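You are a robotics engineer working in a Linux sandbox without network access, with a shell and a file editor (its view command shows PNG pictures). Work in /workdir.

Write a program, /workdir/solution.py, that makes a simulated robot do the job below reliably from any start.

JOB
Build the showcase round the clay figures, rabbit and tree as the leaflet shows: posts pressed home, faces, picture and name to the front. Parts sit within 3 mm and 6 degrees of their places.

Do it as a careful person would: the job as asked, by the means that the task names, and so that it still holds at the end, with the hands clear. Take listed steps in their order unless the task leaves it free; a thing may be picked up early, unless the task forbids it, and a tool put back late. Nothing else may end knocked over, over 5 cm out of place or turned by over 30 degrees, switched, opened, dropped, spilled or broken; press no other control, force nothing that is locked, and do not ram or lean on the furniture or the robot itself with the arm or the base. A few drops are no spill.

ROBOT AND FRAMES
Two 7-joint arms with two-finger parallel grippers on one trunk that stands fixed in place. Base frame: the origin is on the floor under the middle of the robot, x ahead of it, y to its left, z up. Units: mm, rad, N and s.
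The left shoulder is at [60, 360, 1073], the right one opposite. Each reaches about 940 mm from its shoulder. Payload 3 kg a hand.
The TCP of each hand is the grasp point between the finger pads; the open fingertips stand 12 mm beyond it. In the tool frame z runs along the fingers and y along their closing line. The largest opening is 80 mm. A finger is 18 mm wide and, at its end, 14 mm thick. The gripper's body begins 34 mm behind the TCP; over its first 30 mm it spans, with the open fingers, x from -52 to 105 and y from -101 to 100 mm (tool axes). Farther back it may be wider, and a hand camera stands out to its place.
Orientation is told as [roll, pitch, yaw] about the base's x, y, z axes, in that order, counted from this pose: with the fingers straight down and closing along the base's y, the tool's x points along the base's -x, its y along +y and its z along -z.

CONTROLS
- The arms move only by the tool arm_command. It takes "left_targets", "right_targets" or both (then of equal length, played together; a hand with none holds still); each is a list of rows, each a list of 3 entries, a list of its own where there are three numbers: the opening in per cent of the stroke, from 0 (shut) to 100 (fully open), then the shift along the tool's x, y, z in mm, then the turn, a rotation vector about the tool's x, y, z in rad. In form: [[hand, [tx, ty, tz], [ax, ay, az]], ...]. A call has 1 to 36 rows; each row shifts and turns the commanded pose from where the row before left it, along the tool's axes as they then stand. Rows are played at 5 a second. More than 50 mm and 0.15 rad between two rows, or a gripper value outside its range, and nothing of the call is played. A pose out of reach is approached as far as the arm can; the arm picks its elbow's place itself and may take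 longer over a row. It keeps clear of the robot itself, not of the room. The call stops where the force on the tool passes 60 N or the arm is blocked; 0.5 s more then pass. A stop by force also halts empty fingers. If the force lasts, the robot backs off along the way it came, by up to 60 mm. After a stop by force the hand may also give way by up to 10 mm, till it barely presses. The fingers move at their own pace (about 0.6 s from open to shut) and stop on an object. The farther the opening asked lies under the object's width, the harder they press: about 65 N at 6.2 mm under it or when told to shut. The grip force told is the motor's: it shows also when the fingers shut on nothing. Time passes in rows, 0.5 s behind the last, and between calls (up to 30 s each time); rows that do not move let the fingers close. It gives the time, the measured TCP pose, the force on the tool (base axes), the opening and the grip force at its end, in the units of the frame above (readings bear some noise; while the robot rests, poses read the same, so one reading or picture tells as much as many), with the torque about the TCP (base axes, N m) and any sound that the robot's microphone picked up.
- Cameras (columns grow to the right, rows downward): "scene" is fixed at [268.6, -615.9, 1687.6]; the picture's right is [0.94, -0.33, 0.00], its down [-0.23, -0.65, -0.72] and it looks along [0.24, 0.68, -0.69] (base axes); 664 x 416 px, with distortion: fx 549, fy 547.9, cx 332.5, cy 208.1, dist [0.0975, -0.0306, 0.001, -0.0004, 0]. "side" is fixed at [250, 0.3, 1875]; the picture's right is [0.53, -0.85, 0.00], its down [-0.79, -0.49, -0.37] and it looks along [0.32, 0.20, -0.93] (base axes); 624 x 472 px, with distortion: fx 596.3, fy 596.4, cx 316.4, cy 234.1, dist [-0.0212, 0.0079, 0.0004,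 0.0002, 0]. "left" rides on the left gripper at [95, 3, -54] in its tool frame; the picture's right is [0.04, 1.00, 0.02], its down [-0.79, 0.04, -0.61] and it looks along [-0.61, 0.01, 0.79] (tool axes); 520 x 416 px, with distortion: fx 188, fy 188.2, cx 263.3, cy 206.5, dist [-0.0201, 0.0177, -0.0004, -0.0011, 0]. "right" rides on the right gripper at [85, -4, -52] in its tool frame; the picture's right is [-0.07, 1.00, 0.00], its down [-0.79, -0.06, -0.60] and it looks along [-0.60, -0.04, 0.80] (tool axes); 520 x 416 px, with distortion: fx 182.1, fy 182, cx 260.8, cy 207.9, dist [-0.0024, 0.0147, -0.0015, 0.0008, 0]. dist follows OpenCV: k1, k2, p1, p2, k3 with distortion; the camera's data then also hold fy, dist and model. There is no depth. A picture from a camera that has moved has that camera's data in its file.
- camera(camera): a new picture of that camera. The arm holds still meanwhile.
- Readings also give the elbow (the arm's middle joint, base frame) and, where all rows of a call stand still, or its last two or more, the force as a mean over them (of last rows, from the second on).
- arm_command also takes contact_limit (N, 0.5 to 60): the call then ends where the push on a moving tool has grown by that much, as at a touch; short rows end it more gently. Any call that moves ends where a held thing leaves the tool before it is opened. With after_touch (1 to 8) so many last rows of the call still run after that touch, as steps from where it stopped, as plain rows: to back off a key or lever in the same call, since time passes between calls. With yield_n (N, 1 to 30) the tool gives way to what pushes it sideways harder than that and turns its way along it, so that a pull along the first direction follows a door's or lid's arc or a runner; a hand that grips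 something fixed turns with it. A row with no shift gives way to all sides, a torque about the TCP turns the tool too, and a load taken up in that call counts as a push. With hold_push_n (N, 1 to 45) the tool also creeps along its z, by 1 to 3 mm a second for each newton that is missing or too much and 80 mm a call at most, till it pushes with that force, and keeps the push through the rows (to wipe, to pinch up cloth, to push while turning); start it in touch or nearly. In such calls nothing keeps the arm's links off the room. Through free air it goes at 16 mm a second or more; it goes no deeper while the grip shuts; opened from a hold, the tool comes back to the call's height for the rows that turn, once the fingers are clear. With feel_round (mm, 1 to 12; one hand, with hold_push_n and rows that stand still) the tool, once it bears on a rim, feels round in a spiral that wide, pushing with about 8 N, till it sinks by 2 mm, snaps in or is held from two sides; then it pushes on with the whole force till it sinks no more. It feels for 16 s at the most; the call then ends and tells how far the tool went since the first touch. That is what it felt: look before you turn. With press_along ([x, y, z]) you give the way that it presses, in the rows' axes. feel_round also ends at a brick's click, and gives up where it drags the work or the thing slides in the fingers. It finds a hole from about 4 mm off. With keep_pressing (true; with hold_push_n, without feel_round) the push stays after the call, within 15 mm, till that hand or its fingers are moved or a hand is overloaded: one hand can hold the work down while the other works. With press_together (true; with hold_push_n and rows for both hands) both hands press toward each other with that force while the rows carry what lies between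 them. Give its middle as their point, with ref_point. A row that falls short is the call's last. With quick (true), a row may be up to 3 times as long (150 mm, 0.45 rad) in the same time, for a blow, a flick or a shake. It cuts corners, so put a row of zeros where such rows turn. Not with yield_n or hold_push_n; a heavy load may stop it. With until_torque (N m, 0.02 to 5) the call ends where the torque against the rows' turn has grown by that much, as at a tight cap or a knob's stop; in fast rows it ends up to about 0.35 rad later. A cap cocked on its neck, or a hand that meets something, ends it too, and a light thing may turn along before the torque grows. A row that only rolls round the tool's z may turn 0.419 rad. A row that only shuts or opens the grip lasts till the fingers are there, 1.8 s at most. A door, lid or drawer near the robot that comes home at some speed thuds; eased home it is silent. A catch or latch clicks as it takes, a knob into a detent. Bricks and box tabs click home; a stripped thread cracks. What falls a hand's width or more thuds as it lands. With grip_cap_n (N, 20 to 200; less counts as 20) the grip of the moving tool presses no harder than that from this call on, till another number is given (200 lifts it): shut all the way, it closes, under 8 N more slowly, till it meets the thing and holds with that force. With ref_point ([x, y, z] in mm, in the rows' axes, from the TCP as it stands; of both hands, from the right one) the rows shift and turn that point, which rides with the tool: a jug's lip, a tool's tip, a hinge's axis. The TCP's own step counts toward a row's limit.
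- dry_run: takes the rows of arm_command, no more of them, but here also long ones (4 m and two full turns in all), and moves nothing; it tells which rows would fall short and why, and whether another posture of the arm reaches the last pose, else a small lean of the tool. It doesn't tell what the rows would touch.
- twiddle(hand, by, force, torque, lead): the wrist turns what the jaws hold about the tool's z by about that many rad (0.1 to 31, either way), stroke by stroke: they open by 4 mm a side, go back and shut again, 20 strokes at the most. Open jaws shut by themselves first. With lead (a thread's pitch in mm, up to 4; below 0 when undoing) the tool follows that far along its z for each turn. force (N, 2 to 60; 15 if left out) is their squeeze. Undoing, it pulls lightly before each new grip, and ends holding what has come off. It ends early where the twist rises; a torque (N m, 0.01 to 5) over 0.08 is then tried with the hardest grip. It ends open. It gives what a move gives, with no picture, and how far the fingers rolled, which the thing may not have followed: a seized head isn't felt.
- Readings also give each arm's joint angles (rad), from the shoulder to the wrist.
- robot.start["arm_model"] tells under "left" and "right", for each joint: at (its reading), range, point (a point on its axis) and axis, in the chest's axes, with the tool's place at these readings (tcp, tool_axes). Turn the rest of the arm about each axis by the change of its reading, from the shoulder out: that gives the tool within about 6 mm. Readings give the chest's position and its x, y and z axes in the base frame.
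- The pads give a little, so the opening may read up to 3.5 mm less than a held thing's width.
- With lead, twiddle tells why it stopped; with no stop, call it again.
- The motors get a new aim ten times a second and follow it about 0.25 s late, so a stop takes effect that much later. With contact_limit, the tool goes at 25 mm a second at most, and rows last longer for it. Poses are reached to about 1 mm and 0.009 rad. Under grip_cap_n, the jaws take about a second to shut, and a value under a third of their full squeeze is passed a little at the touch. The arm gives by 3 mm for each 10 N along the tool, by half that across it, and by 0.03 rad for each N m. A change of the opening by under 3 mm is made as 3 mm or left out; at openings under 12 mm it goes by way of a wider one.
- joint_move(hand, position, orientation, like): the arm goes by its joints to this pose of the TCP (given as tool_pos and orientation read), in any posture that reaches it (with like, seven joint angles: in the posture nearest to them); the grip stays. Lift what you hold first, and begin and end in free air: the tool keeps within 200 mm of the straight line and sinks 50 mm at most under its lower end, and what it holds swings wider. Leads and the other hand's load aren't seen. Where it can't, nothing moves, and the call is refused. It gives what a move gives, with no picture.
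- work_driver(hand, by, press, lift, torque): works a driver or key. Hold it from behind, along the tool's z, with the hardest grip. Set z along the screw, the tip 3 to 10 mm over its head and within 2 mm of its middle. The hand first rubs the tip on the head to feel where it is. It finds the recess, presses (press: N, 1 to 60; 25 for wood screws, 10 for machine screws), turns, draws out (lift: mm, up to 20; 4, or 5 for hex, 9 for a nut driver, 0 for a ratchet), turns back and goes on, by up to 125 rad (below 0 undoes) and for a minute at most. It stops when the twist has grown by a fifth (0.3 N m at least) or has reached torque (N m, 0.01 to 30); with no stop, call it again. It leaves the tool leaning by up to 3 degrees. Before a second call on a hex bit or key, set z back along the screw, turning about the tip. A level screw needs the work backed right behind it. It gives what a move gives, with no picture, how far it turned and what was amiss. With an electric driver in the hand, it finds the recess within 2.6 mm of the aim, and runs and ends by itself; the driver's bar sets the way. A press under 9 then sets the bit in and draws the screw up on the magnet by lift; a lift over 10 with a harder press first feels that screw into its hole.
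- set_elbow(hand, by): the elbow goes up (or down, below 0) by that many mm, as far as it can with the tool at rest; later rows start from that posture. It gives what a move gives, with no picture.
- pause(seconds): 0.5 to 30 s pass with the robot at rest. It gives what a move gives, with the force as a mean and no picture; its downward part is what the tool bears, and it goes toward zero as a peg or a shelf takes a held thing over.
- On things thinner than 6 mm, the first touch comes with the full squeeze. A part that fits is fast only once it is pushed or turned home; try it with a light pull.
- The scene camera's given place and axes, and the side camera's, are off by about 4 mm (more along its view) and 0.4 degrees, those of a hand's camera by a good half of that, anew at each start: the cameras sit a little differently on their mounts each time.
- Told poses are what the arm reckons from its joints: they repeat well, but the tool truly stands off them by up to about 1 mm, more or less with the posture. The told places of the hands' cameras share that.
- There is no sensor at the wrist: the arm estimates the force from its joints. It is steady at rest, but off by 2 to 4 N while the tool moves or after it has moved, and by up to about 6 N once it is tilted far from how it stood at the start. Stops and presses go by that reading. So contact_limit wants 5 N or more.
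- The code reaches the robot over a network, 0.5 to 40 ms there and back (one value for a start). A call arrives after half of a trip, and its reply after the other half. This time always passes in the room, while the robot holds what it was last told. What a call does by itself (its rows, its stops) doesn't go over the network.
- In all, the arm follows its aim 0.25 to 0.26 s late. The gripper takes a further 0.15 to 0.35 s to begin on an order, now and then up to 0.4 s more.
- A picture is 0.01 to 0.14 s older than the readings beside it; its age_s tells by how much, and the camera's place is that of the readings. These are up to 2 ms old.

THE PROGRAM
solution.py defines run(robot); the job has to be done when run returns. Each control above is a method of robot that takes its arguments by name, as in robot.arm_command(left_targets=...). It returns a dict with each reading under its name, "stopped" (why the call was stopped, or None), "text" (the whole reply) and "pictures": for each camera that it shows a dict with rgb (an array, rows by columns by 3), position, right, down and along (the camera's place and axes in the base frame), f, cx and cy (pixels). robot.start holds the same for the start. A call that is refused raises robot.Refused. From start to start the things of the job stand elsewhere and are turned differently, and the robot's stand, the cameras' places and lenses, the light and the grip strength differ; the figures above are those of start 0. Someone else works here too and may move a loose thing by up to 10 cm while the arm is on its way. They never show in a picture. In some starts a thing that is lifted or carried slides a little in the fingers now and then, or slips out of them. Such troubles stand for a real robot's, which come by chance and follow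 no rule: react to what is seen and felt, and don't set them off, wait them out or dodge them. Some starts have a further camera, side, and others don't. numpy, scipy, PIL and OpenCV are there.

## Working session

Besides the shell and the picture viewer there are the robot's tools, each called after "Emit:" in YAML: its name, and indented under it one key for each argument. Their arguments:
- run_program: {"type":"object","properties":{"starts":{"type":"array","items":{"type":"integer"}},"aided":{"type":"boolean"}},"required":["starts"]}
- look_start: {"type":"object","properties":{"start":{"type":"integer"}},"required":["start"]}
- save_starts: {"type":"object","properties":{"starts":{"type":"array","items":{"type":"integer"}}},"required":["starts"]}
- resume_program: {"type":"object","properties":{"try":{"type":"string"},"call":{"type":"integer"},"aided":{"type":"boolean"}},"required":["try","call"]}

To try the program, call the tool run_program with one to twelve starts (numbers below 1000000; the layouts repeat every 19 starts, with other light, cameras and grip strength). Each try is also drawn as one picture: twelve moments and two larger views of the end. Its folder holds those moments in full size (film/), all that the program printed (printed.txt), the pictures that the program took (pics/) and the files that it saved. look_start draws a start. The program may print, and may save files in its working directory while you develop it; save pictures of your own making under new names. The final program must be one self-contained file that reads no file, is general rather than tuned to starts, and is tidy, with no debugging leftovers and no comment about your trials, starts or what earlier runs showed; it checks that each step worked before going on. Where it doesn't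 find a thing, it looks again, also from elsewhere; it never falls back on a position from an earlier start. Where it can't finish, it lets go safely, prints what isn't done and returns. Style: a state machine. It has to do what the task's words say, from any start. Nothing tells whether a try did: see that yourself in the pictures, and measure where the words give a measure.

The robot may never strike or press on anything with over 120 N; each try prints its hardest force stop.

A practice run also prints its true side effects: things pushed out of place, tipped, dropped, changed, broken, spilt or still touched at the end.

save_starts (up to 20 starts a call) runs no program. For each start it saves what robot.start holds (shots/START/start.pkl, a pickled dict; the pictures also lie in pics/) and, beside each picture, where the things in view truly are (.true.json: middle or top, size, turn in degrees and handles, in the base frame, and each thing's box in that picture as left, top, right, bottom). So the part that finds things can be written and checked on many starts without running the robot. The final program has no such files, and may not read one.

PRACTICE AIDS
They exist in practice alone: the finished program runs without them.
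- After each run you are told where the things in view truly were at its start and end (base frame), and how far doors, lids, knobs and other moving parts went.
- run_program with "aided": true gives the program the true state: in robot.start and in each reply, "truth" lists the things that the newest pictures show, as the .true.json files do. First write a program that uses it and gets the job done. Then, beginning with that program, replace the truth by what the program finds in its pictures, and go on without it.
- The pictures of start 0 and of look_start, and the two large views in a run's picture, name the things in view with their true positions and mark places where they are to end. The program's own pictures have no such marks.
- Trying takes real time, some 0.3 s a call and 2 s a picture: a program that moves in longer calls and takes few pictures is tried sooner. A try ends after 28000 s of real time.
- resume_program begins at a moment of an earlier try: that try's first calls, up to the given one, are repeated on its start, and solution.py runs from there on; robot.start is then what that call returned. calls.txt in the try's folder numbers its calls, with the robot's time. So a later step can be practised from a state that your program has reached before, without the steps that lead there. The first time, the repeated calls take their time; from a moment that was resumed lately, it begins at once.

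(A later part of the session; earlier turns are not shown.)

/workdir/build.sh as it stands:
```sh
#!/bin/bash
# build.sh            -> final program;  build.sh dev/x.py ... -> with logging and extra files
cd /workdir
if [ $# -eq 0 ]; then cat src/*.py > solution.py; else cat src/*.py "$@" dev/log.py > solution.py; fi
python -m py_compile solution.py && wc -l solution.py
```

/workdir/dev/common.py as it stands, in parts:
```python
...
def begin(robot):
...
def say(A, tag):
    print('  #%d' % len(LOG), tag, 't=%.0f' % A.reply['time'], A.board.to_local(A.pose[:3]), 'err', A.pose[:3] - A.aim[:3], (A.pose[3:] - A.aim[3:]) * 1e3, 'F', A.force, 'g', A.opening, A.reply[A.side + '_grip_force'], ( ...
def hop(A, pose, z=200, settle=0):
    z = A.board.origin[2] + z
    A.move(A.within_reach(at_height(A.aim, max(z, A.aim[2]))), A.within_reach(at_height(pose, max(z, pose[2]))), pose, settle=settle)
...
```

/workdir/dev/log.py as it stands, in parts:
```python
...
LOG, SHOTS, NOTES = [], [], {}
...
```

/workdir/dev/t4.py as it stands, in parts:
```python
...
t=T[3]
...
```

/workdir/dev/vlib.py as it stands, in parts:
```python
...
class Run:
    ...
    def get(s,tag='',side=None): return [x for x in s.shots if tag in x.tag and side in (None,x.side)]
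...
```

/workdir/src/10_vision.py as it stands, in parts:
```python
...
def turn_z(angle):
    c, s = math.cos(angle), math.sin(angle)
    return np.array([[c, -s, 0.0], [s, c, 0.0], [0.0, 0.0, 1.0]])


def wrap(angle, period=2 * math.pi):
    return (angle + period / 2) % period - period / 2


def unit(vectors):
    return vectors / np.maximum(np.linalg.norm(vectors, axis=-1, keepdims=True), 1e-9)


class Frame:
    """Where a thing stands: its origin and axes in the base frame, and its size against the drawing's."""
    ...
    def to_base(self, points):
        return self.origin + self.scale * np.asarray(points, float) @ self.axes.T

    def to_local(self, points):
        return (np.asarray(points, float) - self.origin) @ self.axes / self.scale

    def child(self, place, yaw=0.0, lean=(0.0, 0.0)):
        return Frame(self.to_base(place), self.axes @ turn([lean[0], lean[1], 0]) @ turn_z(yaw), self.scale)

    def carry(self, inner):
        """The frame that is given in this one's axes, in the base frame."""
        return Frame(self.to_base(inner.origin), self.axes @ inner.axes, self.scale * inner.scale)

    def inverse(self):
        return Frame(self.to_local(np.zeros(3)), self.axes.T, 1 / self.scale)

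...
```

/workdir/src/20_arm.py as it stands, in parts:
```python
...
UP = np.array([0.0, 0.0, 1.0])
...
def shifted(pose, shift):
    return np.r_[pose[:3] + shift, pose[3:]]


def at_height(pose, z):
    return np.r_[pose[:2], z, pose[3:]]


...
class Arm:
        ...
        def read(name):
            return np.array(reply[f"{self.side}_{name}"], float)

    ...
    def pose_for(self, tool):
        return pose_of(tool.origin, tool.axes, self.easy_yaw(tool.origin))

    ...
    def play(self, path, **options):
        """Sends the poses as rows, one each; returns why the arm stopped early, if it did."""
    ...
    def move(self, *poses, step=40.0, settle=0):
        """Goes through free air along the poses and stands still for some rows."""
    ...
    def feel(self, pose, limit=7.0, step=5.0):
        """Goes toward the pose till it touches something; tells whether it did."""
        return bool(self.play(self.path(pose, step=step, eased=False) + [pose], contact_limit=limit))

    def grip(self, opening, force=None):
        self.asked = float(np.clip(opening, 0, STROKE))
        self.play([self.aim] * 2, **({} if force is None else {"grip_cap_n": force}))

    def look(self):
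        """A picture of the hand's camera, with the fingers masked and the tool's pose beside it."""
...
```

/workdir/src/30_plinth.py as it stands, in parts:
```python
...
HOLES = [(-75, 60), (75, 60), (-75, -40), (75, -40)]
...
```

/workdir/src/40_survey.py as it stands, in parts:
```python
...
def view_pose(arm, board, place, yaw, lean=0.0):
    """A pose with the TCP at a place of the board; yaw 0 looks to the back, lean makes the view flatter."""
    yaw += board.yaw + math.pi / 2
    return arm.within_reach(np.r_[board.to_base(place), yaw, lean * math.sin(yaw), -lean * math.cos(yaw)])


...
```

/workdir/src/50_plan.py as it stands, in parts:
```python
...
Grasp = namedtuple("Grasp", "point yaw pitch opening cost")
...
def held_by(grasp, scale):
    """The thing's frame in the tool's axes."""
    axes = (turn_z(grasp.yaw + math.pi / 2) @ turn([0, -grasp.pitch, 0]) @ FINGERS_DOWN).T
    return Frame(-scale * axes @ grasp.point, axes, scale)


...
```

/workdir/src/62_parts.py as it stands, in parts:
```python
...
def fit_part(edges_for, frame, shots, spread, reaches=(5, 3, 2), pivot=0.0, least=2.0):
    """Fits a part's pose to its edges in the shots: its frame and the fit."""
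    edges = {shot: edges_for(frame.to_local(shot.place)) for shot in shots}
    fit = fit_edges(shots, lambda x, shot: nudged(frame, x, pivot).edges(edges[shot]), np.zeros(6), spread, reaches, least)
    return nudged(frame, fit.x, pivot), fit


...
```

View /workdir/v/a.png

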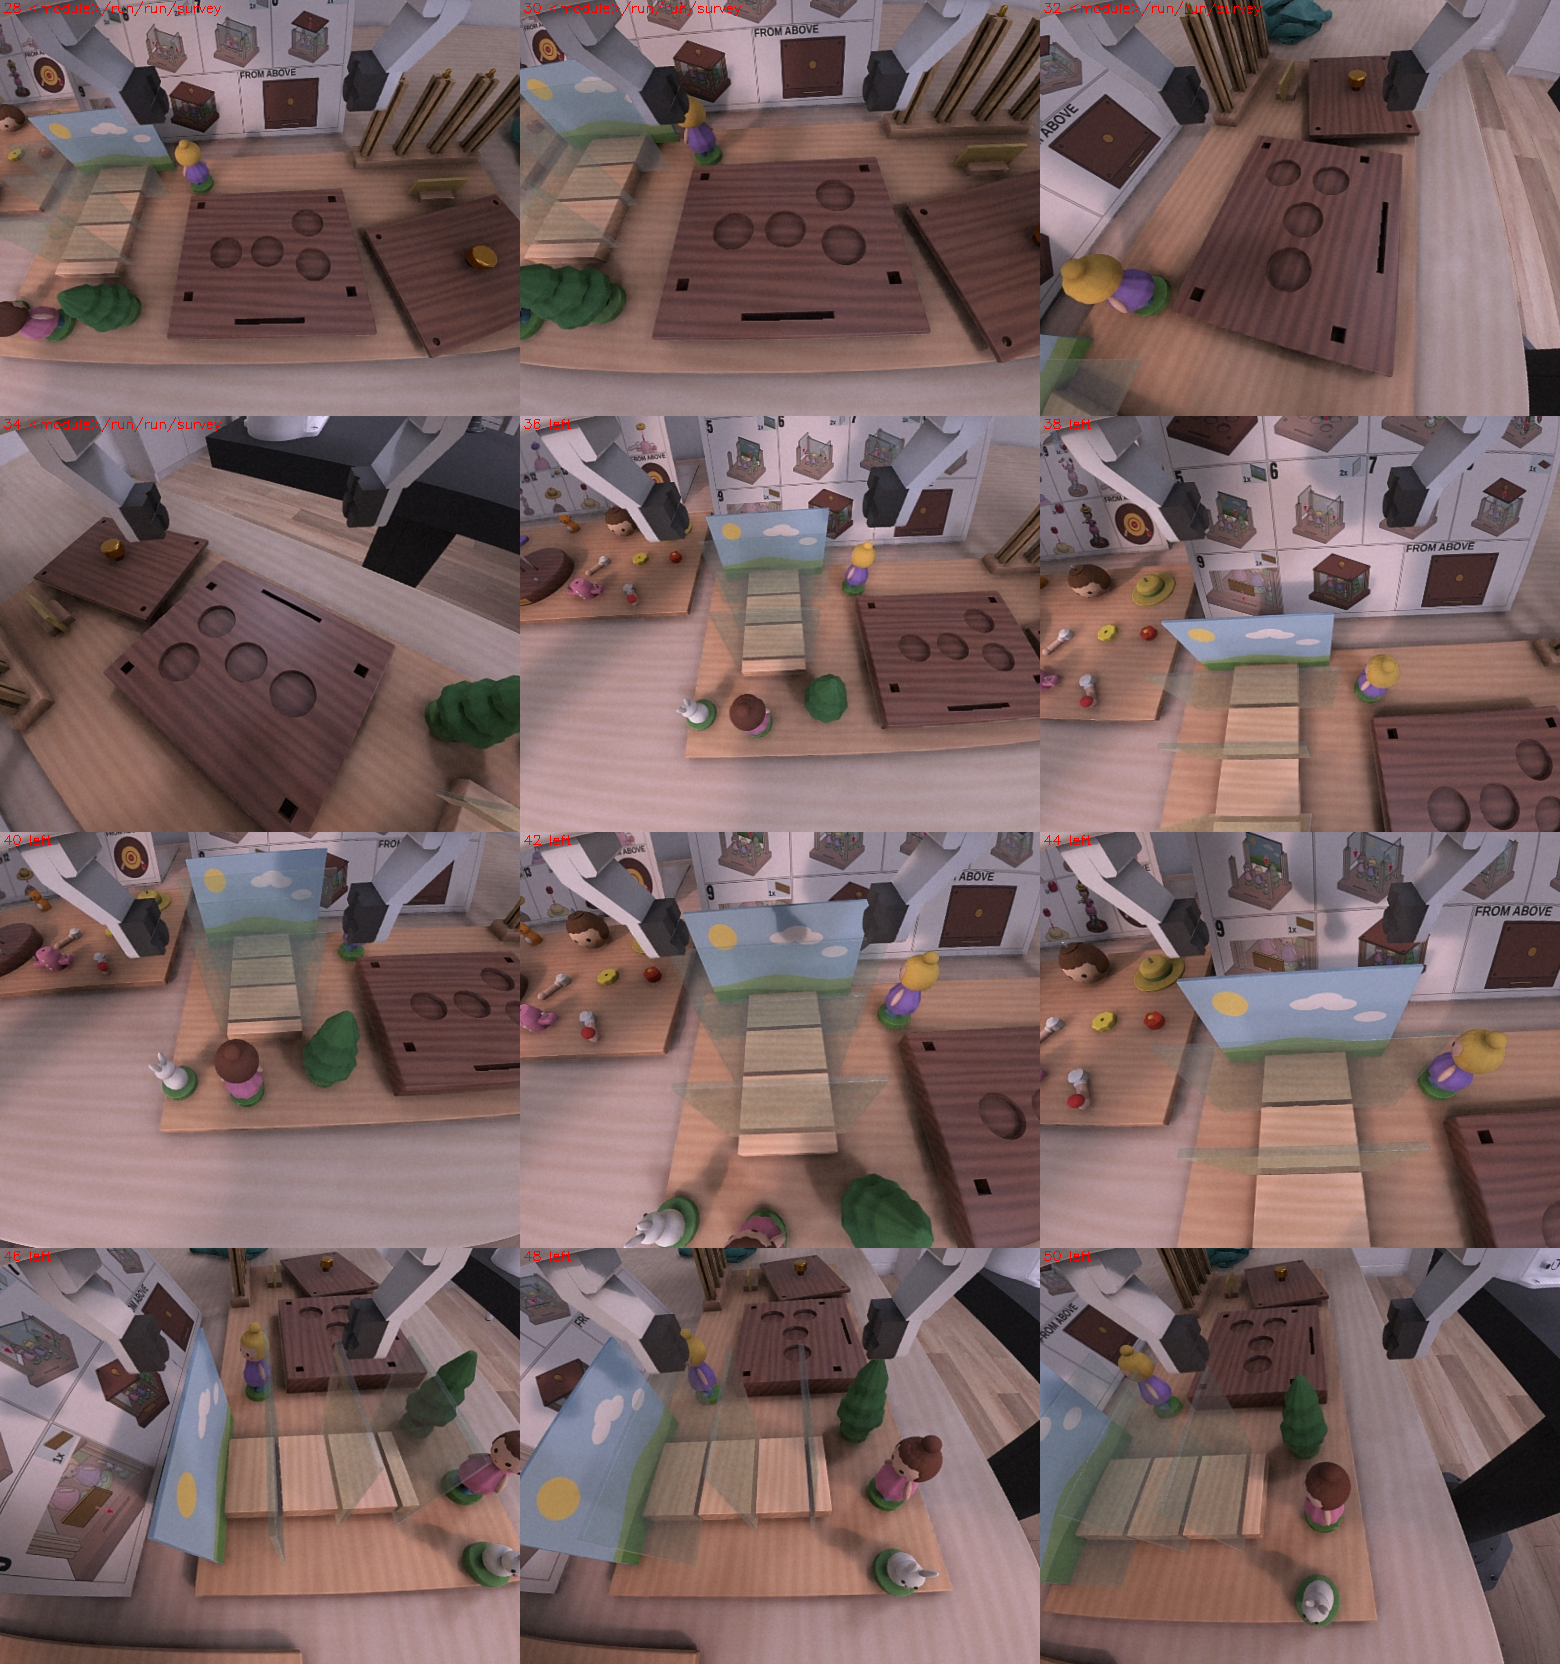

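```bash
cd /workdir && cat >> dev/common.py <<'E'
def truths(A, key):
    for name, kw, r in LOG[::-1]:
        if name == 'camera':
            return [(A.board.to_local(t['centre']).round(1).tolist(), round(math.degrees(wrap(math.radians(t['yaw']) - A.board.yaw))), t['tilt']) for t in r.get('truth') or [] if key in t['name']]
def text(A): print('     >', [l for l in A.reply['text'].split('\n') if not l.startswith(('left_', 'right_', 'chest', 'time'))])
E
cat > dev/e5.py <<'E'


def run(robot):
    L, R = begin(robot); L.move(at_height(L.aim, L.rest[2]), L.rest); A = R; B = A.board; k = B.scale
    S = []
    for place, yaw in (((170, 90, 160), 0), ((230, 100, 160), 0.5)):
        hop(A, view_pose(A, B, place, yaw), 180, settle=2); S.append(A.look('posts'))
    P = B
    for i, (x, hole, off) in enumerate(zip((135, 181, 227, 273), (0, 2, 1, 3), ((0, 0), (1.0, 0), (0, 1.5), (-2, -2)))):
        F, fit = fit_part(post_edges, B.child((x, 135, 14)), S, (2, 2, 1, .1, .01, .01), pivot=50)
        F = Frame(F.origin, turn_z(F.yaw), k)
        H = held_by(Grasp((0, 0, 84), 0, 0, 0, 0), k)
        p = A.pose_for(F.carry(H.inverse())); A.asked = 28
        hop(A, shifted(p, 45 * UP), 180, settle=2); sh = A.look('hover')
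        F, fit = fit_part(post_edges, F, [sh], (2, 2, .3, .02, .002, .002), pivot=50); F = Frame(F.origin, turn_z(F.yaw), k)
        p = A.pose_for(F.carry(H.inverse()))
        A.move(shifted(p, 45 * UP)); A.feel(p); A.move(p, settle=2); say(A, 'down'); A.look('at'); A.grip(0, 200); say(A, 'gripped'); A.look('gripped')
        A.feel(shifted(A.aim, 20 * UP), 30); say(A, 'lifted')
        T = P.child((*HOLES[hole], 22)); q = A.pose_for(T.carry(H.inverse()))
        hop(A, shifted(q, 25 * UP), 240, settle=2)
        for h in (25, 14):
            sh = A.look('held')
            F, fit = fit_part(post_edges, sh.tool.carry(H), [sh], (1, 1, .5, .02, .02, .02), pivot=84)
            H2 = sh.tool.inverse().carry(F); print('   in hand', fit.x * [1, 1, 1, 1e3, 1e3, 1e3], fit.share, H2.to_base((0, 0, -10)))
            P, fit = fit_part(plinth_edges, P, [sh], (2, 2, .3, .02, .001, .001)); print('   plinth', B.to_local(P.origin), fit.share)
            T = P.child((*np.add(HOLES[hole], off), 22)); q = A.pose_for(T.carry(H2.inverse()))
            A.move(shifted(q, 14 * UP), settle=2)
        say(A, 'over')
        A.feel(shifted(q, -3 * UP), 6, 1.0); say(A, 'touch %.2f' % (A.pose[2] - q[2])); text(A); A.look('touch')
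        if A.pose[2] - q[2] > 9:
            A.play([A.aim] * 3, hold_push_n=15, feel_round=4); say(A, 'round %.2f' % (A.pose[2] - q[2])); text(A); A.aim = A.pose.copy(); A.look('round')
        for f in (10, 20, 30, 45):
            A.play([A.aim] * 6, hold_push_n=f); say(A, 'push %d %.2f' % (f, A.pose[2] - q[2])); text(A); A.aim = A.pose.copy()
        A.look('pushed'); print(truths(A, 'post'), truths(A, 'plinth'))
        A.grip(30); say(A, 'open'); A.look('open'); A.move(shifted(A.aim, 50 * UP), step=15, settle=2); say(A, 'up'); A.look('after'); print(truths(A, 'post'))
    hop(A, A.rest)
E
./build.sh dev/common.py dev/e5.py
```

```text
971 solution.py
```

Emit:
run_program:
  starts: [15,10]
  aided: true

```text
start 15: the program ran to its end; ended at 99 s after 56 calls; force stops 0; side effects: the hand isn't clear of show post0; picture: runs/010_start15/film.png
truly, at the start (base frame, mm): pink clay figure middle [508.0, 121.0, 785.0], turned 100.0 degrees; purple clay figure middle [675.0, -19.0, 785.0], turned 125.0 degrees; green clay tree middle [519.0, 51.0, 787.0], turned -171.0 degrees; white clay rabbit middle [519.0, 181.0, 770.0], turned 150.0 degrees; painted blue backdrop middle [713.0, 92.0, 798.0], turned -93.0 degrees; wide clear pane middle [667.0, 94.0, 798.0], turned -93.0 degrees; narrow clear pane middle [621.0, 97.0, 798.0], turned -93.0 degrees; narrow clear pane middle [575.0, 99.0, 798.0], turned -93.0 degrees; showcase lid middle [533.0, -305.0, 768.0], turned -80.0 degrees; gold name plate middle [627.0, -314.0, 761.0], turned 87.0 degrees; grooved corner post middle [692.0, -245.0, 809.0], turned -91.0 degrees; grooved corner post middle [689.0, -292.0, 809.0], turned -1.0 degrees; grooved corner post middle [687.0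, -339.0, 809.0], turned 87.0 degrees; grooved corner post middle [684.0, -386.0, 809.0], turned 87.0 degrees; apple doll arm middle [698.0, 308.0, 754.0], turned -93.0 degrees; red hat flower middle [771.0, 253.0, 750.0], turned -93.0 degrees
truly, at the end (base frame, mm): pink clay figure middle [508.0, 121.0, 785.0], turned 100.0 degrees; purple clay figure middle [675.0, -19.0, 785.0], turned 125.0 degrees; green clay tree middle [519.0, 51.0, 787.0], turned -171.0 degrees; white clay rabbit middle [519.0, 181.0, 770.0], turned 150.0 degrees; painted blue backdrop middle [713.0, 92.0, 798.0], turned -93.0 degrees; wide clear pane middle [667.0, 94.0, 798.0], turned -93.0 degrees; narrow clear pane middle [621.0, 97.0, 798.0], turned -93.0 degrees; narrow clear pane middle [575.0, 99.0, 798.0], turned -93.0 degrees; showcase lid middle [533.0, -305.0, 768.0], turned -80.0 degrees; gold name plate middle [627.0, -314.0, 761.0], turned 87.0 degrees; grooved corner post middle [629.0, -26.0, 817.0], turned -93.0 degrees; grooved corner post middle [689.0, -292.0, 809.0], turned -1.0 degrees; grooved corner post middle [687.0, -339.0, 809.0], turned 87.0 degrees; grooved corner post middle [684.0, -386.0, 809.0], turned 87.0 degrees; oblong showcase plinth middle [564.0, -99.0, 756.0], turned -93.0 degrees; showcase work board middle [592.0, -107.0, 747.0], turned -93.0 degrees
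9   0.09  -1.88 -11.34  -0.45] 0.9833333333333333 [ 0.79 -0.02 96.05]
   plinth [-0.06  0.3   0.01] 0.889763779527559
   in hand [ -0.03   0.24   0.12  -1.24 -12.18  -0.64] 0.9833333333333333 [ 0.93 -0.03 96.02]
   plinth [0.08 0.07 0.09] 0.8455284552845529
  #46 over t=84 [-74.95  59.87 119.58] err [ 0.06  0.01 -0.05] [-0.23 -0.38  1.09] F [-0.8  0.5  0.8] g 16.3 24.3 
  #47 touch 1.33 t=88 [-75.57  60.42 107.26] err [ 0.68  0.62 -0.  ] [ 1.7  -0.43  2.44] F [-0.1 -0.3  1.7] g 16.3 23.8 stopped in row 17 (right hand): the force on the tool change
     > ["right joints allow a turn about the tool's z of: [1.92, -4.887]", "stopped in row 17 (right hand): the force on the tool changed by as much as was asked; the commanded pose now lies on the row's line, as far along as the tool got"]
  #49 push 10 0.13 t=89 [-75.28  60.63 106.09] err [ 0.88  0.32 -1.2 ] [ 1.7  -2.28  5.53] F [-2.1 -1.  10.3] g 16.3 24.1 
     > ["right joints allow a turn about the tool's z of: [1.92, -4.887]", 'heard: snap']
  #50 push 20 0.03 t=91 [-75.59  60.91 105.99] err [ 0.3  0.3 -0.1] [ 0.01  1.75 -5.09] F [-5.7 -4.1 21. ] g 16.3 24.3 
     > ["right joints allow a turn about the tool's z of: [1.92, -4.887]"]
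  #51 push 30 -0.17 t=93 [-75.72  61.39 105.79] err [ 0.5  0.1 -0.2] [-1.98  1.72 -5.09] F [-6.6 -4.1 28.7] g 16.3 24.3 
     > ["right joints allow a turn about the tool's z of: [1.92, -4.887]"]
  #52 push 45 -9.17 t=95 [-75.94  63.73  96.99] err [ 2.4  0.1 -9. ] [ 3.96 -4.12 -3.8 ] F [-7.5 -8.2 45. ] g 16.3 23.7 
     > ["right joints allow a turn about the tool's z of: [1.92, -4.887]"]
[([-75.5, 61.1, 70.8], 0, 0), ([181.1, 134.3, 62.9], 92, 0), ([227.0, 134.8, 62.9], -180, 0), ([273.1, 134.3, 62.9], -180, 0)] [([-0.9, 1.4, 11.2], 0, 0)]
  #54 open t=97 [-75.9   64.91  96.99] err [ 1.2 -0.1  0. ] [ 0.02  1.9  -2.09] F [-0.9 -0.1  2.7] g 30.3 0.1 
Traceback (most recent call last):
  File "solution.py", line 966, in run
    _run(Logged(robot))
    ~~~~^^^^^^^^^^^^^^^
  File "solution.py", line 939, in run
    A.grip(30); say(A, 'open'); A.look('open'); A.move(shifted(A.aim, 50 * UP), step=15, settle=2); say(A, 'up'); A.look('after'); print(truths(A, 'post'))
                                                ~~~~~~^^^^^^^^^^^^^^^^^^^^^^^^^^^^^^^^^^^^^^^^^^^^
  File "solution.py", line 359, in move
    raise Trouble(f"the {self.side} arm did not get there ({stopped or 'it fell short'})")
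<run_path>.Trouble: the right arm did not get there (it fell short)
cpu 7 calls 56 shots 22

start 10: the program ran to its end; ended at 96 s after 56 calls; force stops 0; side effects: the hand isn't clear of show post0; picture: runs/010_start10/film.png
truly, at the start (base frame, mm): pink clay figure middle [672.0, 56.0, 796.0], turned 91.0 degrees; purple clay figure middle [494.0, 266.0, 796.0], turned 16.0 degrees; green clay tree middle [473.0, 129.0, 798.0], turned 73.0 degrees; white clay rabbit middle [498.0, 185.0, 781.0], turned 118.0 degrees; painted blue backdrop middle [686.0, 199.0, 808.0], turned -91.0 degrees; wide clear pane middle [641.0, 200.0, 808.0], turned -91.0 degrees; narrow clear pane middle [596.0, 200.0, 808.0], turned -91.0 degrees; narrow clear pane middle [551.0, 201.0, 808.0], turned -91.0 degrees; showcase lid middle [514.0, -203.0, 779.0], turned -115.0 degrees; gold name plate middle [619.0, -199.0, 772.0], turned 89.0 degrees; grooved corner post middle [679.0, -130.0, 819.0], turned -176.0 degrees; grooved corner post middle [679.0, -176.0, 819.0], turned 89.0 degrees; grooved corner post middle [678.0, -222.0, 819.0], turned -87.0 degrees; grooved corner post middle [678.0, -268.0, 819.0], turned 89.0 degrees; oblong showcase plinth middle [546.0, 6.0, 767.0], turned -91.0 degrees; showcase work board middle [576.0, 1.0, 758.0], turned -91.0 degrees
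truly, at the end (base frame, mm): pink clay figure middle [672.0, 56.0, 796.0], turned 91.0 degrees; purple clay figure middle [494.0, 266.0, 796.0], turned 16.0 degrees; green clay tree middle [473.0, 129.0, 798.0], turned 73.0 degrees; white clay rabbit middle [498.0, 185.0, 781.0], turned 118.0 degrees; painted blue backdrop middle [686.0, 199.0, 808.0], turned -91.0 degrees; wide clear pane middle [641.0, 200.0, 808.0], turned -91.0 degrees; narrow clear pane middle [596.0, 200.0, 808.0], turned -91.0 degrees; narrow clear pane middle [552.0, 201.0, 808.0], turned -91.0 degrees; showcase lid middle [514.0, -203.0, 779.0], turned -115.0 degrees; gold name plate middle [619.0, -199.0, 772.0], turned 89.0 degrees; grooved corner post middle [609.0, 81.0, 827.0], turned 179.0 degrees; grooved corner post middle [679.0, -176.0, 819.0], turned 89.0 degrees; grooved corner post middle [678.0, -222.0, 819.0], turned -87.0 degrees; grooved corner post middle [678.0, -268.0, 819.0], turned 89.0 degrees; oblong showcase plinth middle [548.0, 7.0, 767.0], turned -91.0 degrees; showcase work board middle [576.0, 1.0, 758.0], turned -91.0 degrees
 g 28.2 0.0 
  #39 gripped t=72 [134.42 134.83  97.81] err [ 0.05  0.27 -0.49] [-0.48  1.39  0.12] F [ 1.8  0.3 -0.3] g 15.8 45.1 
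  #41 lifted t=74 [134.43 134.63 118.43] err [-0.15  0.27  0.11] [-0.48  1.39  0.12] F [0.8 2.  0. ] g 15.8 44.9 
   in hand [ 0.12  0.42  0.17 -5.29 -3.68 -4.98] 0.9555555555555556 [-0.07 -0.59 93.75]
   plinth [0.34 0.15 0.11] 0.9658119658119658
   in hand [ 0.05  0.37  0.17  0.37 -5.73 -4.05] 0.9777777777777777 [ 0.17 -0.43 93.75]
   plinth [0.34 0.01 0.12] 0.9
  #46 over t=80 [-74.67  59.74 120.19] err [ 0.1  -0.05  0.17] [-1.02  0.16 -0.79] F [1.7 1.6 1.4] g 15.8 44.6 
  #47 touch 1.24 t=85 [-74.87  59.94 107.18] err [0.34 0.12 4.24] [-1.45  0.23 -1.13] F [1.8 0.3 5.9] g 15.8 44.9 
     > ["right joints allow a turn about the tool's z of: [1.745, -4.887]"]
  #49 push 10 1.14 t=86 [-75.18  60.34 107.08] err [0.74 0.42 4.14] [-1.46 -1.77 -1.11] F [ 0.8 -0.5  9.7] g 15.8 44.8 
     > ["right joints allow a turn about the tool's z of: [1.745, -4.887]"]
  #50 push 20 0.04 t=88 [-74.98  60.34 105.98] err [ 0.  -0.2 -1.1] [1.   0.01 0.  ] F [ 0.4 -2.8 19.4] g 15.8 45.1 
     > ["right joints allow a turn about the tool's z of: [1.745, -4.887]", 'heard: snap']
  #51 push 30 -0.06 t=90 [-75.28  60.64 105.88] err [ 0.3  0.3 -0.1] [ 0.01  2.   -0.02] F [-2.7 -4.3 30.8] g 15.8 45.0 
     > ["right joints allow a turn about the tool's z of: [1.745, -4.887]"]
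  #52 push 45 -0.06 t=92 [-75.79  61.43 105.88] err [0.8 0.5 0. ] [ 0.04  2.9  -9.03] F [-4.9 -7.7 42.8] g 15.8 45.1 
     > ["right joints allow a turn about the tool's z of: [1.745, -4.887]"]
[([-75.4, 61.0, 72.1], -90, 0), ([181.1, 134.8, 64.0], 180, 0), ([227.1, 134.3, 64.0], 4, 0), ([273.1, 134.8, 63.9], 180, 0)] [([-0.7, 0.8, 12.0], 0, 0)]
  #54 open t=94 [-75.7   62.53 105.88] err [ 1.1 -0.1  0. ] [-2.98  1.95 -0.05] F [ 1.4 -0.8  1.2] g 29.8 0.1 
Traceback (most recent call last):
  File "solution.py", line 966, in run
    _run(Logged(robot))
    ~~~~^^^^^^^^^^^^^^^
  File "solution.py", line 939, in run
    A.grip(30); say(A, 'open'); A.look('open'); A.move(shifted(A.aim, 50 * UP), step=15, settle=2); say(A, 'up'); A.look('after'); print(truths(A, 'post'))
                                                ~~~~~~^^^^^^^^^^^^^^^^^^^^^^^^^^^^^^^^^^^^^^^^^^^^
  File "solution.py", line 359, in move
    raise Trouble(f"the {self.side} arm did not get there ({stopped or 'it fell short'})")
<run_path>.Trouble: the right arm did not get there (it fell short)
cpu 7 calls 56 shots 22
```

```bash
cd /workdir && cat > dev/calls.py <<'E'
exec(open('/workdir/dev/vlib.py').read())
R=Run(int(sys.argv[1]) if sys.argv[1].isdigit() else sys.argv[1]); a,b=map(int,sys.argv[2:4])
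for i,(n,kw,r) in list(enumerate(R.log))[a:b]:
    if n=='camera':
        print(i,'cam',kw['camera'],[x.tag for x in R.shots if x.call==i]); continue
    h='left' if 'left_targets' in kw or kw.get('hand')=='left' else 'right'
    B=[x.board for x in R.shots if x.side==h and x.board][-1]
    rows=kw.get(h+'_targets',[]); o={k:v for k,v in kw.items() if 'targets' not in k}
    if h+'_tool_pos' not in r: print(i,n,r['text']); continue
    print(i,h[0],'%d rows'%len(rows),np.sum([x[1] for x in rows],0),'ask %.0f'%(rows[-1][0]*.8 if rows else -1),o,'t%.1f'%r['time'],B.to_local(r[h+'_tool_pos']),r[h+'_orientation'],'F',r[h+'_contact_force'],'T',r[h+'_torque'],'g',r[h+'_opening'],r[h+'_grip_force'],
      [l[:int(sys.argv[4]) if len(sys.argv)>4 else 70] for l in r['text'].split('\n') if not l.startswith(('left','right','chest','time'))])
E
python dev/calls.py 15 36 60 400; python dev/calls.py 10 44 60 400; python - <<'E'
import pickle
D=pickle.load(open('/workdir/runs/010_start10/log.pkl','rb'))
r=D['log'][49][2]; print({k:v for k,v in r.items() if k not in('pictures',)})
E
```

```text
36 r 3 rows [0. 0. 0.] ask 28 {} t73.7 [135.16 135.83  97.95] [-0.002, -0.002, -0.005] F [0.9, 0.4, 2.3] T [0.08, 0.08, 0.09] g 28.6 0.0 []
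37 cam right ['at']
38 r 2 rows [0. 0. 0.] ask 0 {'grip_cap_n': 200} t75.1 [135.16 135.83  97.95] [-0.002, -0.002, -0.005] F [0.9, 0.6, 2.3] T [0.03, 0.06, 0.07] g 16.7 24.2 []
39 cam right ['gripped']
40 r 5 rows [ -0.01  -0.01 -20.  ] ask 0 {'contact_limit': 30} t76.7 [135.47 135.46 117.01] [-0.002, -0.002, -0.005] F [0.0, -0.8, 1.4] T [0.06, -0.07, -0.06] g 16.7 24.0 []
41 r 20 rows [ 71.43 216.77 -13.37] ask 0 {} t81.2 [-74.95  59.87 130.23] [-0.003, 0.001, -0.049] F [0.3, -1.2, 2.2] T [0.14, 0.06, 0.05] g 16.3 23.7 []
42 cam right ['held']
43 r 3 rows [-0.04  0.06 11.02] ask 0 {} t82.4 [-74.95  59.77 119.58] [0.0, -0.011, -0.051] F [-0.8, 0.4, 0.9] T [0.03, -0.13, 0.15] g 16.3 23.8 []
44 cam right ['held']
45 r 3 rows [ 0.15 -0.08 -0.06] ask 0 {} t83.6 [-74.95  59.87 119.58] [0.0, -0.011, -0.051] F [-0.8, 0.5, 0.8] T [0.05, -0.14, 0.16] g 16.3 24.3 []
46 r 18 rows [ 0.24 -0.02 16.98] ask 0 {'contact_limit': 6} t87.6 [-75.57  60.42 107.26] [0.0, -0.01, -0.049] F [-0.1, -0.3, 1.7] T [0.02, -0.01, -0.02] g 16.3 23.8 ["stopped in row 17 (right hand): the force on the tool changed by as much as was asked; the commanded pose now lies on the row's line, as far along as the tool got"]
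47 cam right ['touch']
48 r 6 rows [0. 0. 0.] ask 0 {'hold_push_n': 10} t89.4 [-75.28  60.63 106.09] [-0.002, -0.007, -0.049] F [-2.1, -1.0, 10.3] T [-0.1, 0.05, 0.08] g 16.3 24.1 ['heard: snap']
49 r 6 rows [0. 0. 0.] ask 0 {'hold_push_n': 20} t91.1 [-75.59  60.91 105.99] [0.0, -0.012, -0.049] F [-5.7, -4.1, 21.0] T [-0.08, 0.04, 0.09] g 16.3 24.3 []
50 r 6 rows [0. 0. 0.] ask 0 {'hold_push_n': 30} t92.8 [-75.72  61.39 105.79] [0.002, -0.017, -0.051] F [-6.6, -4.1, 28.7] T [-0.08, -0.05, 0.06] g 16.3 24.3 []
51 r 6 rows [0. 0. 0.] ask 0 {'hold_push_n': 45} t94.6 [-75.94  63.73  96.99] [-0.002, -0.021, -0.047] F [-7.5, -8.2, 45.0] T [-0.13, -0.14, 0.18] g 16.3 23.7 []
52 cam right ['pushed']
53 r 2 rows [0. 0. 0.] ask 30 {} t96.9 [-75.9   64.91  96.99] [0.0, -0.023, -0.047] F [-0.9, -0.1, 2.7] T [0.07, -0.19, 0.04] g 30.3 0.1 []
54 cam right ['open']
55 r 8 rows [ -1.05  -0.1  -49.99] ask 30 {} t99.0 [-75.1   60.94 125.64] [-0.002, -0.013, -0.049] F [-0.6, 0.8, 0.7] T [-0.08, -0.17, -0.15] g 30.3 0.0 []
44 cam right ['held']
45 r 3 rows [ 0.1  -0.03  0.06] ask 0 {} t80.5 [-74.67  59.74 120.19] [0.004, -0.007, -0.012] F [1.7, 1.6, 1.4] T [-0.21, 0.17, -0.02] g 15.8 44.6 []
46 r 19 rows [ 0.15 -0.04 17.07] ask 0 {'contact_limit': 6} t84.8 [-74.87  59.94 107.18] [0.004, -0.007, -0.012] F [1.8, 0.3, 5.9] T [-0.13, 0.2, 0.0] g 15.8 44.9 []
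47 cam right ['touch']
48 r 6 rows [0. 0. 0.] ask 0 {'hold_push_n': 10} t86.5 [-75.18  60.34 107.08] [0.002, -0.007, -0.012] F [0.8, -0.5, 9.7] T [-0.26, 0.23, 0.0] g 15.8 44.8 []
49 r 6 rows [0. 0. 0.] ask 0 {'hold_push_n': 20} t88.2 [-74.98  60.34 105.98] [0.002, -0.007, -0.011] F [0.4, -2.8, 19.4] T [-0.33, 0.39, 0.13] g 15.8 45.1 ['heard: snap']
50 r 6 rows [0. 0. 0.] ask 0 {'hold_push_n': 30} t89.9 [-75.28  60.64 105.88] [0.004, -0.007, -0.011] F [-2.7, -4.3, 30.8] T [-0.4, 0.49, 0.12] g 15.8 45.0 []
51 r 6 rows [0. 0. 0.] ask 0 {'hold_push_n': 45} t91.6 [-75.79  61.43 105.88] [0.007, -0.016, -0.011] F [-4.9, -7.7, 42.8] T [-0.38, 0.42, 0.12] g 15.8 45.1 []
52 cam right ['pushed']
53 r 2 rows [0. 0. 0.] ask 30 {} t93.7 [-75.7   62.53 105.88] [0.009, -0.016, -0.014] F [1.4, -0.8, 1.2] T [-0.11, 0.11, 0.01] g 29.8 0.1 []
54 cam right ['open']
55 r 8 rows [ -0.8    0.35 -49.99] ask 30 {} t95.8 [-74.77  60.44 132.1 ] [0.002, -0.005, -0.007] F [1.5, 0.2, 1.1] T [-0.18, 0.2, -0.16] g 29.8 0.1 []
{'stopped': None, 'text': "time: 88.2\nleft_tool_pos: [379.3, 469.8, 1052.7]\nleft_orientation: [-0.002, 0.002, 0.002]\nleft_contact_force: [1.5, -0.2, 0.2]\nleft_mean force: [1.41, -0.38, 0.08]\nleft_torque: [0.18, 0.26, -0.19]\nleft_opening: 80.0\nleft_grip_force: 0.0\nleft_joint angles: [-0.864, -0.733, 0.501, 2.714, 0.365, 1.126, -0.641]\nleft_elbow: [-12.1, 213.8, 1356.1]\nright_tool_pos: [607.3, 80.6, 860.9]\nright_orientation: [0.002, -0.007, -0.011]\nright_contact_force: [0.4, -2.8, 19.4]\nright_mean force: [0.61, -2.36, 18.1]\nright_torque: [-0.33, 0.39, 0.13]\nright_opening: 15.8\nright_grip_force: 45.1\nright_joint angles: [0.105, 0.885, 0.733, 1.536, -0.675, 0.981, 1.049]\nright_elbow: [336.1, -274.7, 1225.9]\nright joints allow a turn about the tool's z of: [1.745, -4.887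]\nchest position: [-0.4, -0.1, 1073.0]\nchest axes: [[1.0, 0.0, 0.0004], [0.0, 1.0, 0.0001], [-0.0004, -0.0001, 1.0]]\nheard: snap", 'time': 88.2, 'left_tool_pos': [379.3, 469.8, 1052.7], 'left_orientation': [-0.002, 0.002, 0.002], 'left_contact_force': [1.5, -0.2, 0.2], 'left_mean force': [1.41, -0.38, 0.08], 'left_torque': [0.18, 0.26, -0.19], 'left_opening': 80.0, 'left_grip_force': 0.0, 'left_joint angles': [-0.864, -0.733, 0.501, 2.714, 0.365, 1.126, -0.641], 'left_elbow': [-12.1, 213.8, 1356.1], 'right_tool_pos': [607.3, 80.6, 860.9], 'right_orientation': [0.002, -0.007, -0.011], 'right_contact_force': [0.4, -2.8, 19.4], 'right_mean force': [0.61, -2.36, 18.1], 'right_torque': [-0.33, 0.39, 0.13], 'right_opening': 15.8, 'right_grip_force': 45.1, 'right_joint angles': [0.105, 0.885, 0.733, 1.536, -0.675, 0.981, 1.049], 'right_elbow': [336.1, -274.7, 1225.9], "right joints allow a turn about the tool's z of": [1.745, -4.887], 'chest position': [-0.4, -0.1, 1073.0], 'chest axes': [[1.0, 0.0, 0.0004], [0.0, 1.0, 0.0001], [-0.0004, -0.0001, 1.0]], 'heard': 'snap', 'truth': [{'name': 'pink clay figure', 'centre': [672.0, 56.0, 796.0], 'size': [30.0, 30.0, 79.0], 'yaw': 91.0, 'tilt': 0, 'foot_top_z': [756.0, 835.0]}, {'name': 'purple clay figure', 'centre': [494.0, 266.0, 796.0], 'size': [30.0, 30.0, 79.0], 'yaw': 16.0, 'tilt': 0, 'foot_top_z': [756.0, 835.0]}, {'name': 'green clay tree', 'centre': [473.0, 129.0, 798.0], 'size': [40.0, 40.0, 84.0], 'yaw': 73.0, 'tilt': 0, 'foot_top_z': [756.0, 840.0]}, {'name': 'white clay rabbit', 'centre': [498.0, 185.0, 781.0], 'size': [30.0, 30.0, 50.0], 'yaw': 118.0, 'tilt': 0, 'foot_top_z': [756.0, 806.0]}, {'name': 'painted blue backdrop', 'centre': [686.0, 199.0, 808.0], 'size': [140.0, 3.0, 98.0], 'yaw': -91.0, 'tilt': 3, 'foot_top_z':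 [759.0, 857.0]}, {'name': 'wide clear pane', 'centre': [641.0, 200.0, 808.0], 'size': [140.0, 3.0, 98.0], 'yaw': -91.0, 'tilt': 4, 'foot_top_z': [759.0, 857.0]}, {'name': 'narrow clear pane', 'centre': [596.0, 200.0, 808.0], 'size': [90.0, 3.0, 98.0], 'yaw': -91.0, 'tilt': 4, 'foot_top_z': [759.0, 857.0]}, {'name': 'narrow clear pane', 'centre': [551.0, 201.0, 808.0], 'size': [90.0, 3.0, 98.0], 'yaw': -91.0, 'tilt': 4, 'foot_top_z': [759.0, 857.0]}, {'name': 'showcase lid', 'centre': [514.0, -203.0, 779.0], 'size': [170.0, 120.0, 25.0], 'yaw': -115.0, 'tilt': 0, 'foot_top_z': [766.0, 791.0]}, {'name': 'gold name plate', 'centre': [619.0, -199.0, 772.0], 'size': [60.0, 4.0, 26.0], 'yaw': 89.0, 'tilt': 0, 'foot_top_z': [759.0, 785.0]}, {'name': 'grooved corner post', 'centre': [607.0, 81.0, 827.0], 'size': [16.0, 16.0, 118.0], 'yaw': 179.0, 'tilt': 0, 'foot_top_z': [768.0, 886.0]}, {'name': 'grooved corner post', 'centre': [679.0, -176.0, 819.0], 'size': [16.0, 16.0, 118.0], 'yaw': 89.0, 'tilt': 0, 'foot_top_z': [760.0, 878.0]}, {'name': 'grooved corner post', 'centre': [678.0, -222.0, 819.0], 'size': [16.0, 16.0, 118.0], 'yaw': -87.0, 'tilt': 0, 'foot_top_z': [760.0, 878.0]}, {'name': 'grooved corner post', 'centre': [678.0, -268.0, 819.0], 'size': [16.0, 16.0, 118.0], 'yaw': 89.0, 'tilt': 0, 'foot_top_z': [760.0, 878.0]}, {'name': 'oblong showcase plinth', 'centre': [546.0, 6.0, 767.0], 'size': [180.0, 150.0, 22.0], 'yaw': -91.0, 'tilt': 0, 'foot_top_z': [756.0, 778.0]}, {'name': 'showcase work board', 'centre': [576.0, 1.0, 758.0], 'size': [578.0, 249.0, 28.0], 'yaw': -91.0, 'tilt': 0, 'foot_top_z': [744.0, 772.0]}]}
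```

```bash
cd /workdir
python - <<'E'
s=open('/workdir/dev/e5.py').read()
a=s.index("        if A.pose[2] - q[2] > 9:"); b=s.index("        A.look('pushed')")
s=s[:a]+'''        while A.pose[2] - q[2] > 7:
            off = np.array(off) - 0.3 * unit(np.array(off, float)); T = P.child((*np.add(HOLES[hole], off), 22)); q = A.pose_for(T.carry(H2.inverse()))
            A.move(shifted(A.aim, 5 * UP), shifted(q, 14 * UP), settle=1); say(A, 'over %s' % off)
            A.feel(shifted(q, -3 * UP), 6, 1.0); say(A, 'touch %.2f' % (A.pose[2] - q[2]))
        for f in (15, 30, 50):
            A.feel(shifted(q, -35 * UP), f, 2); say(A, 'push %d %.2f %s' % (f, A.pose[2] - q[2], A.reply.get('heard')))
            if A.reply.get('heard'): break
'''+s[b:]
s=s.replace("((0, 0), (1.0, 0), (0, 1.5), (-2, -2))","((0, -1.2), (1.8, 0), (0, 1.8), (-1.5, -1.5))").replace('(0, 0, 84)','(0, 0, 78)').replace('pivot=84','pivot=78').replace("; text(A)","").replace("say(A, 'down'); ","").replace("; say(A, 'lifted')","")
open('/workdir/dev/e5.py','w').write(s)
s=open('/workdir/dev/common.py').read()
s=s.replace("(A.reply['stopped'] or '')[:60]","(A.reply['stopped'] or '')[:17]")
open('/workdir/dev/common.py','w').write(s)
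E
./build.sh dev/common.py dev/e5.py
```

```text
974 solution.py
```

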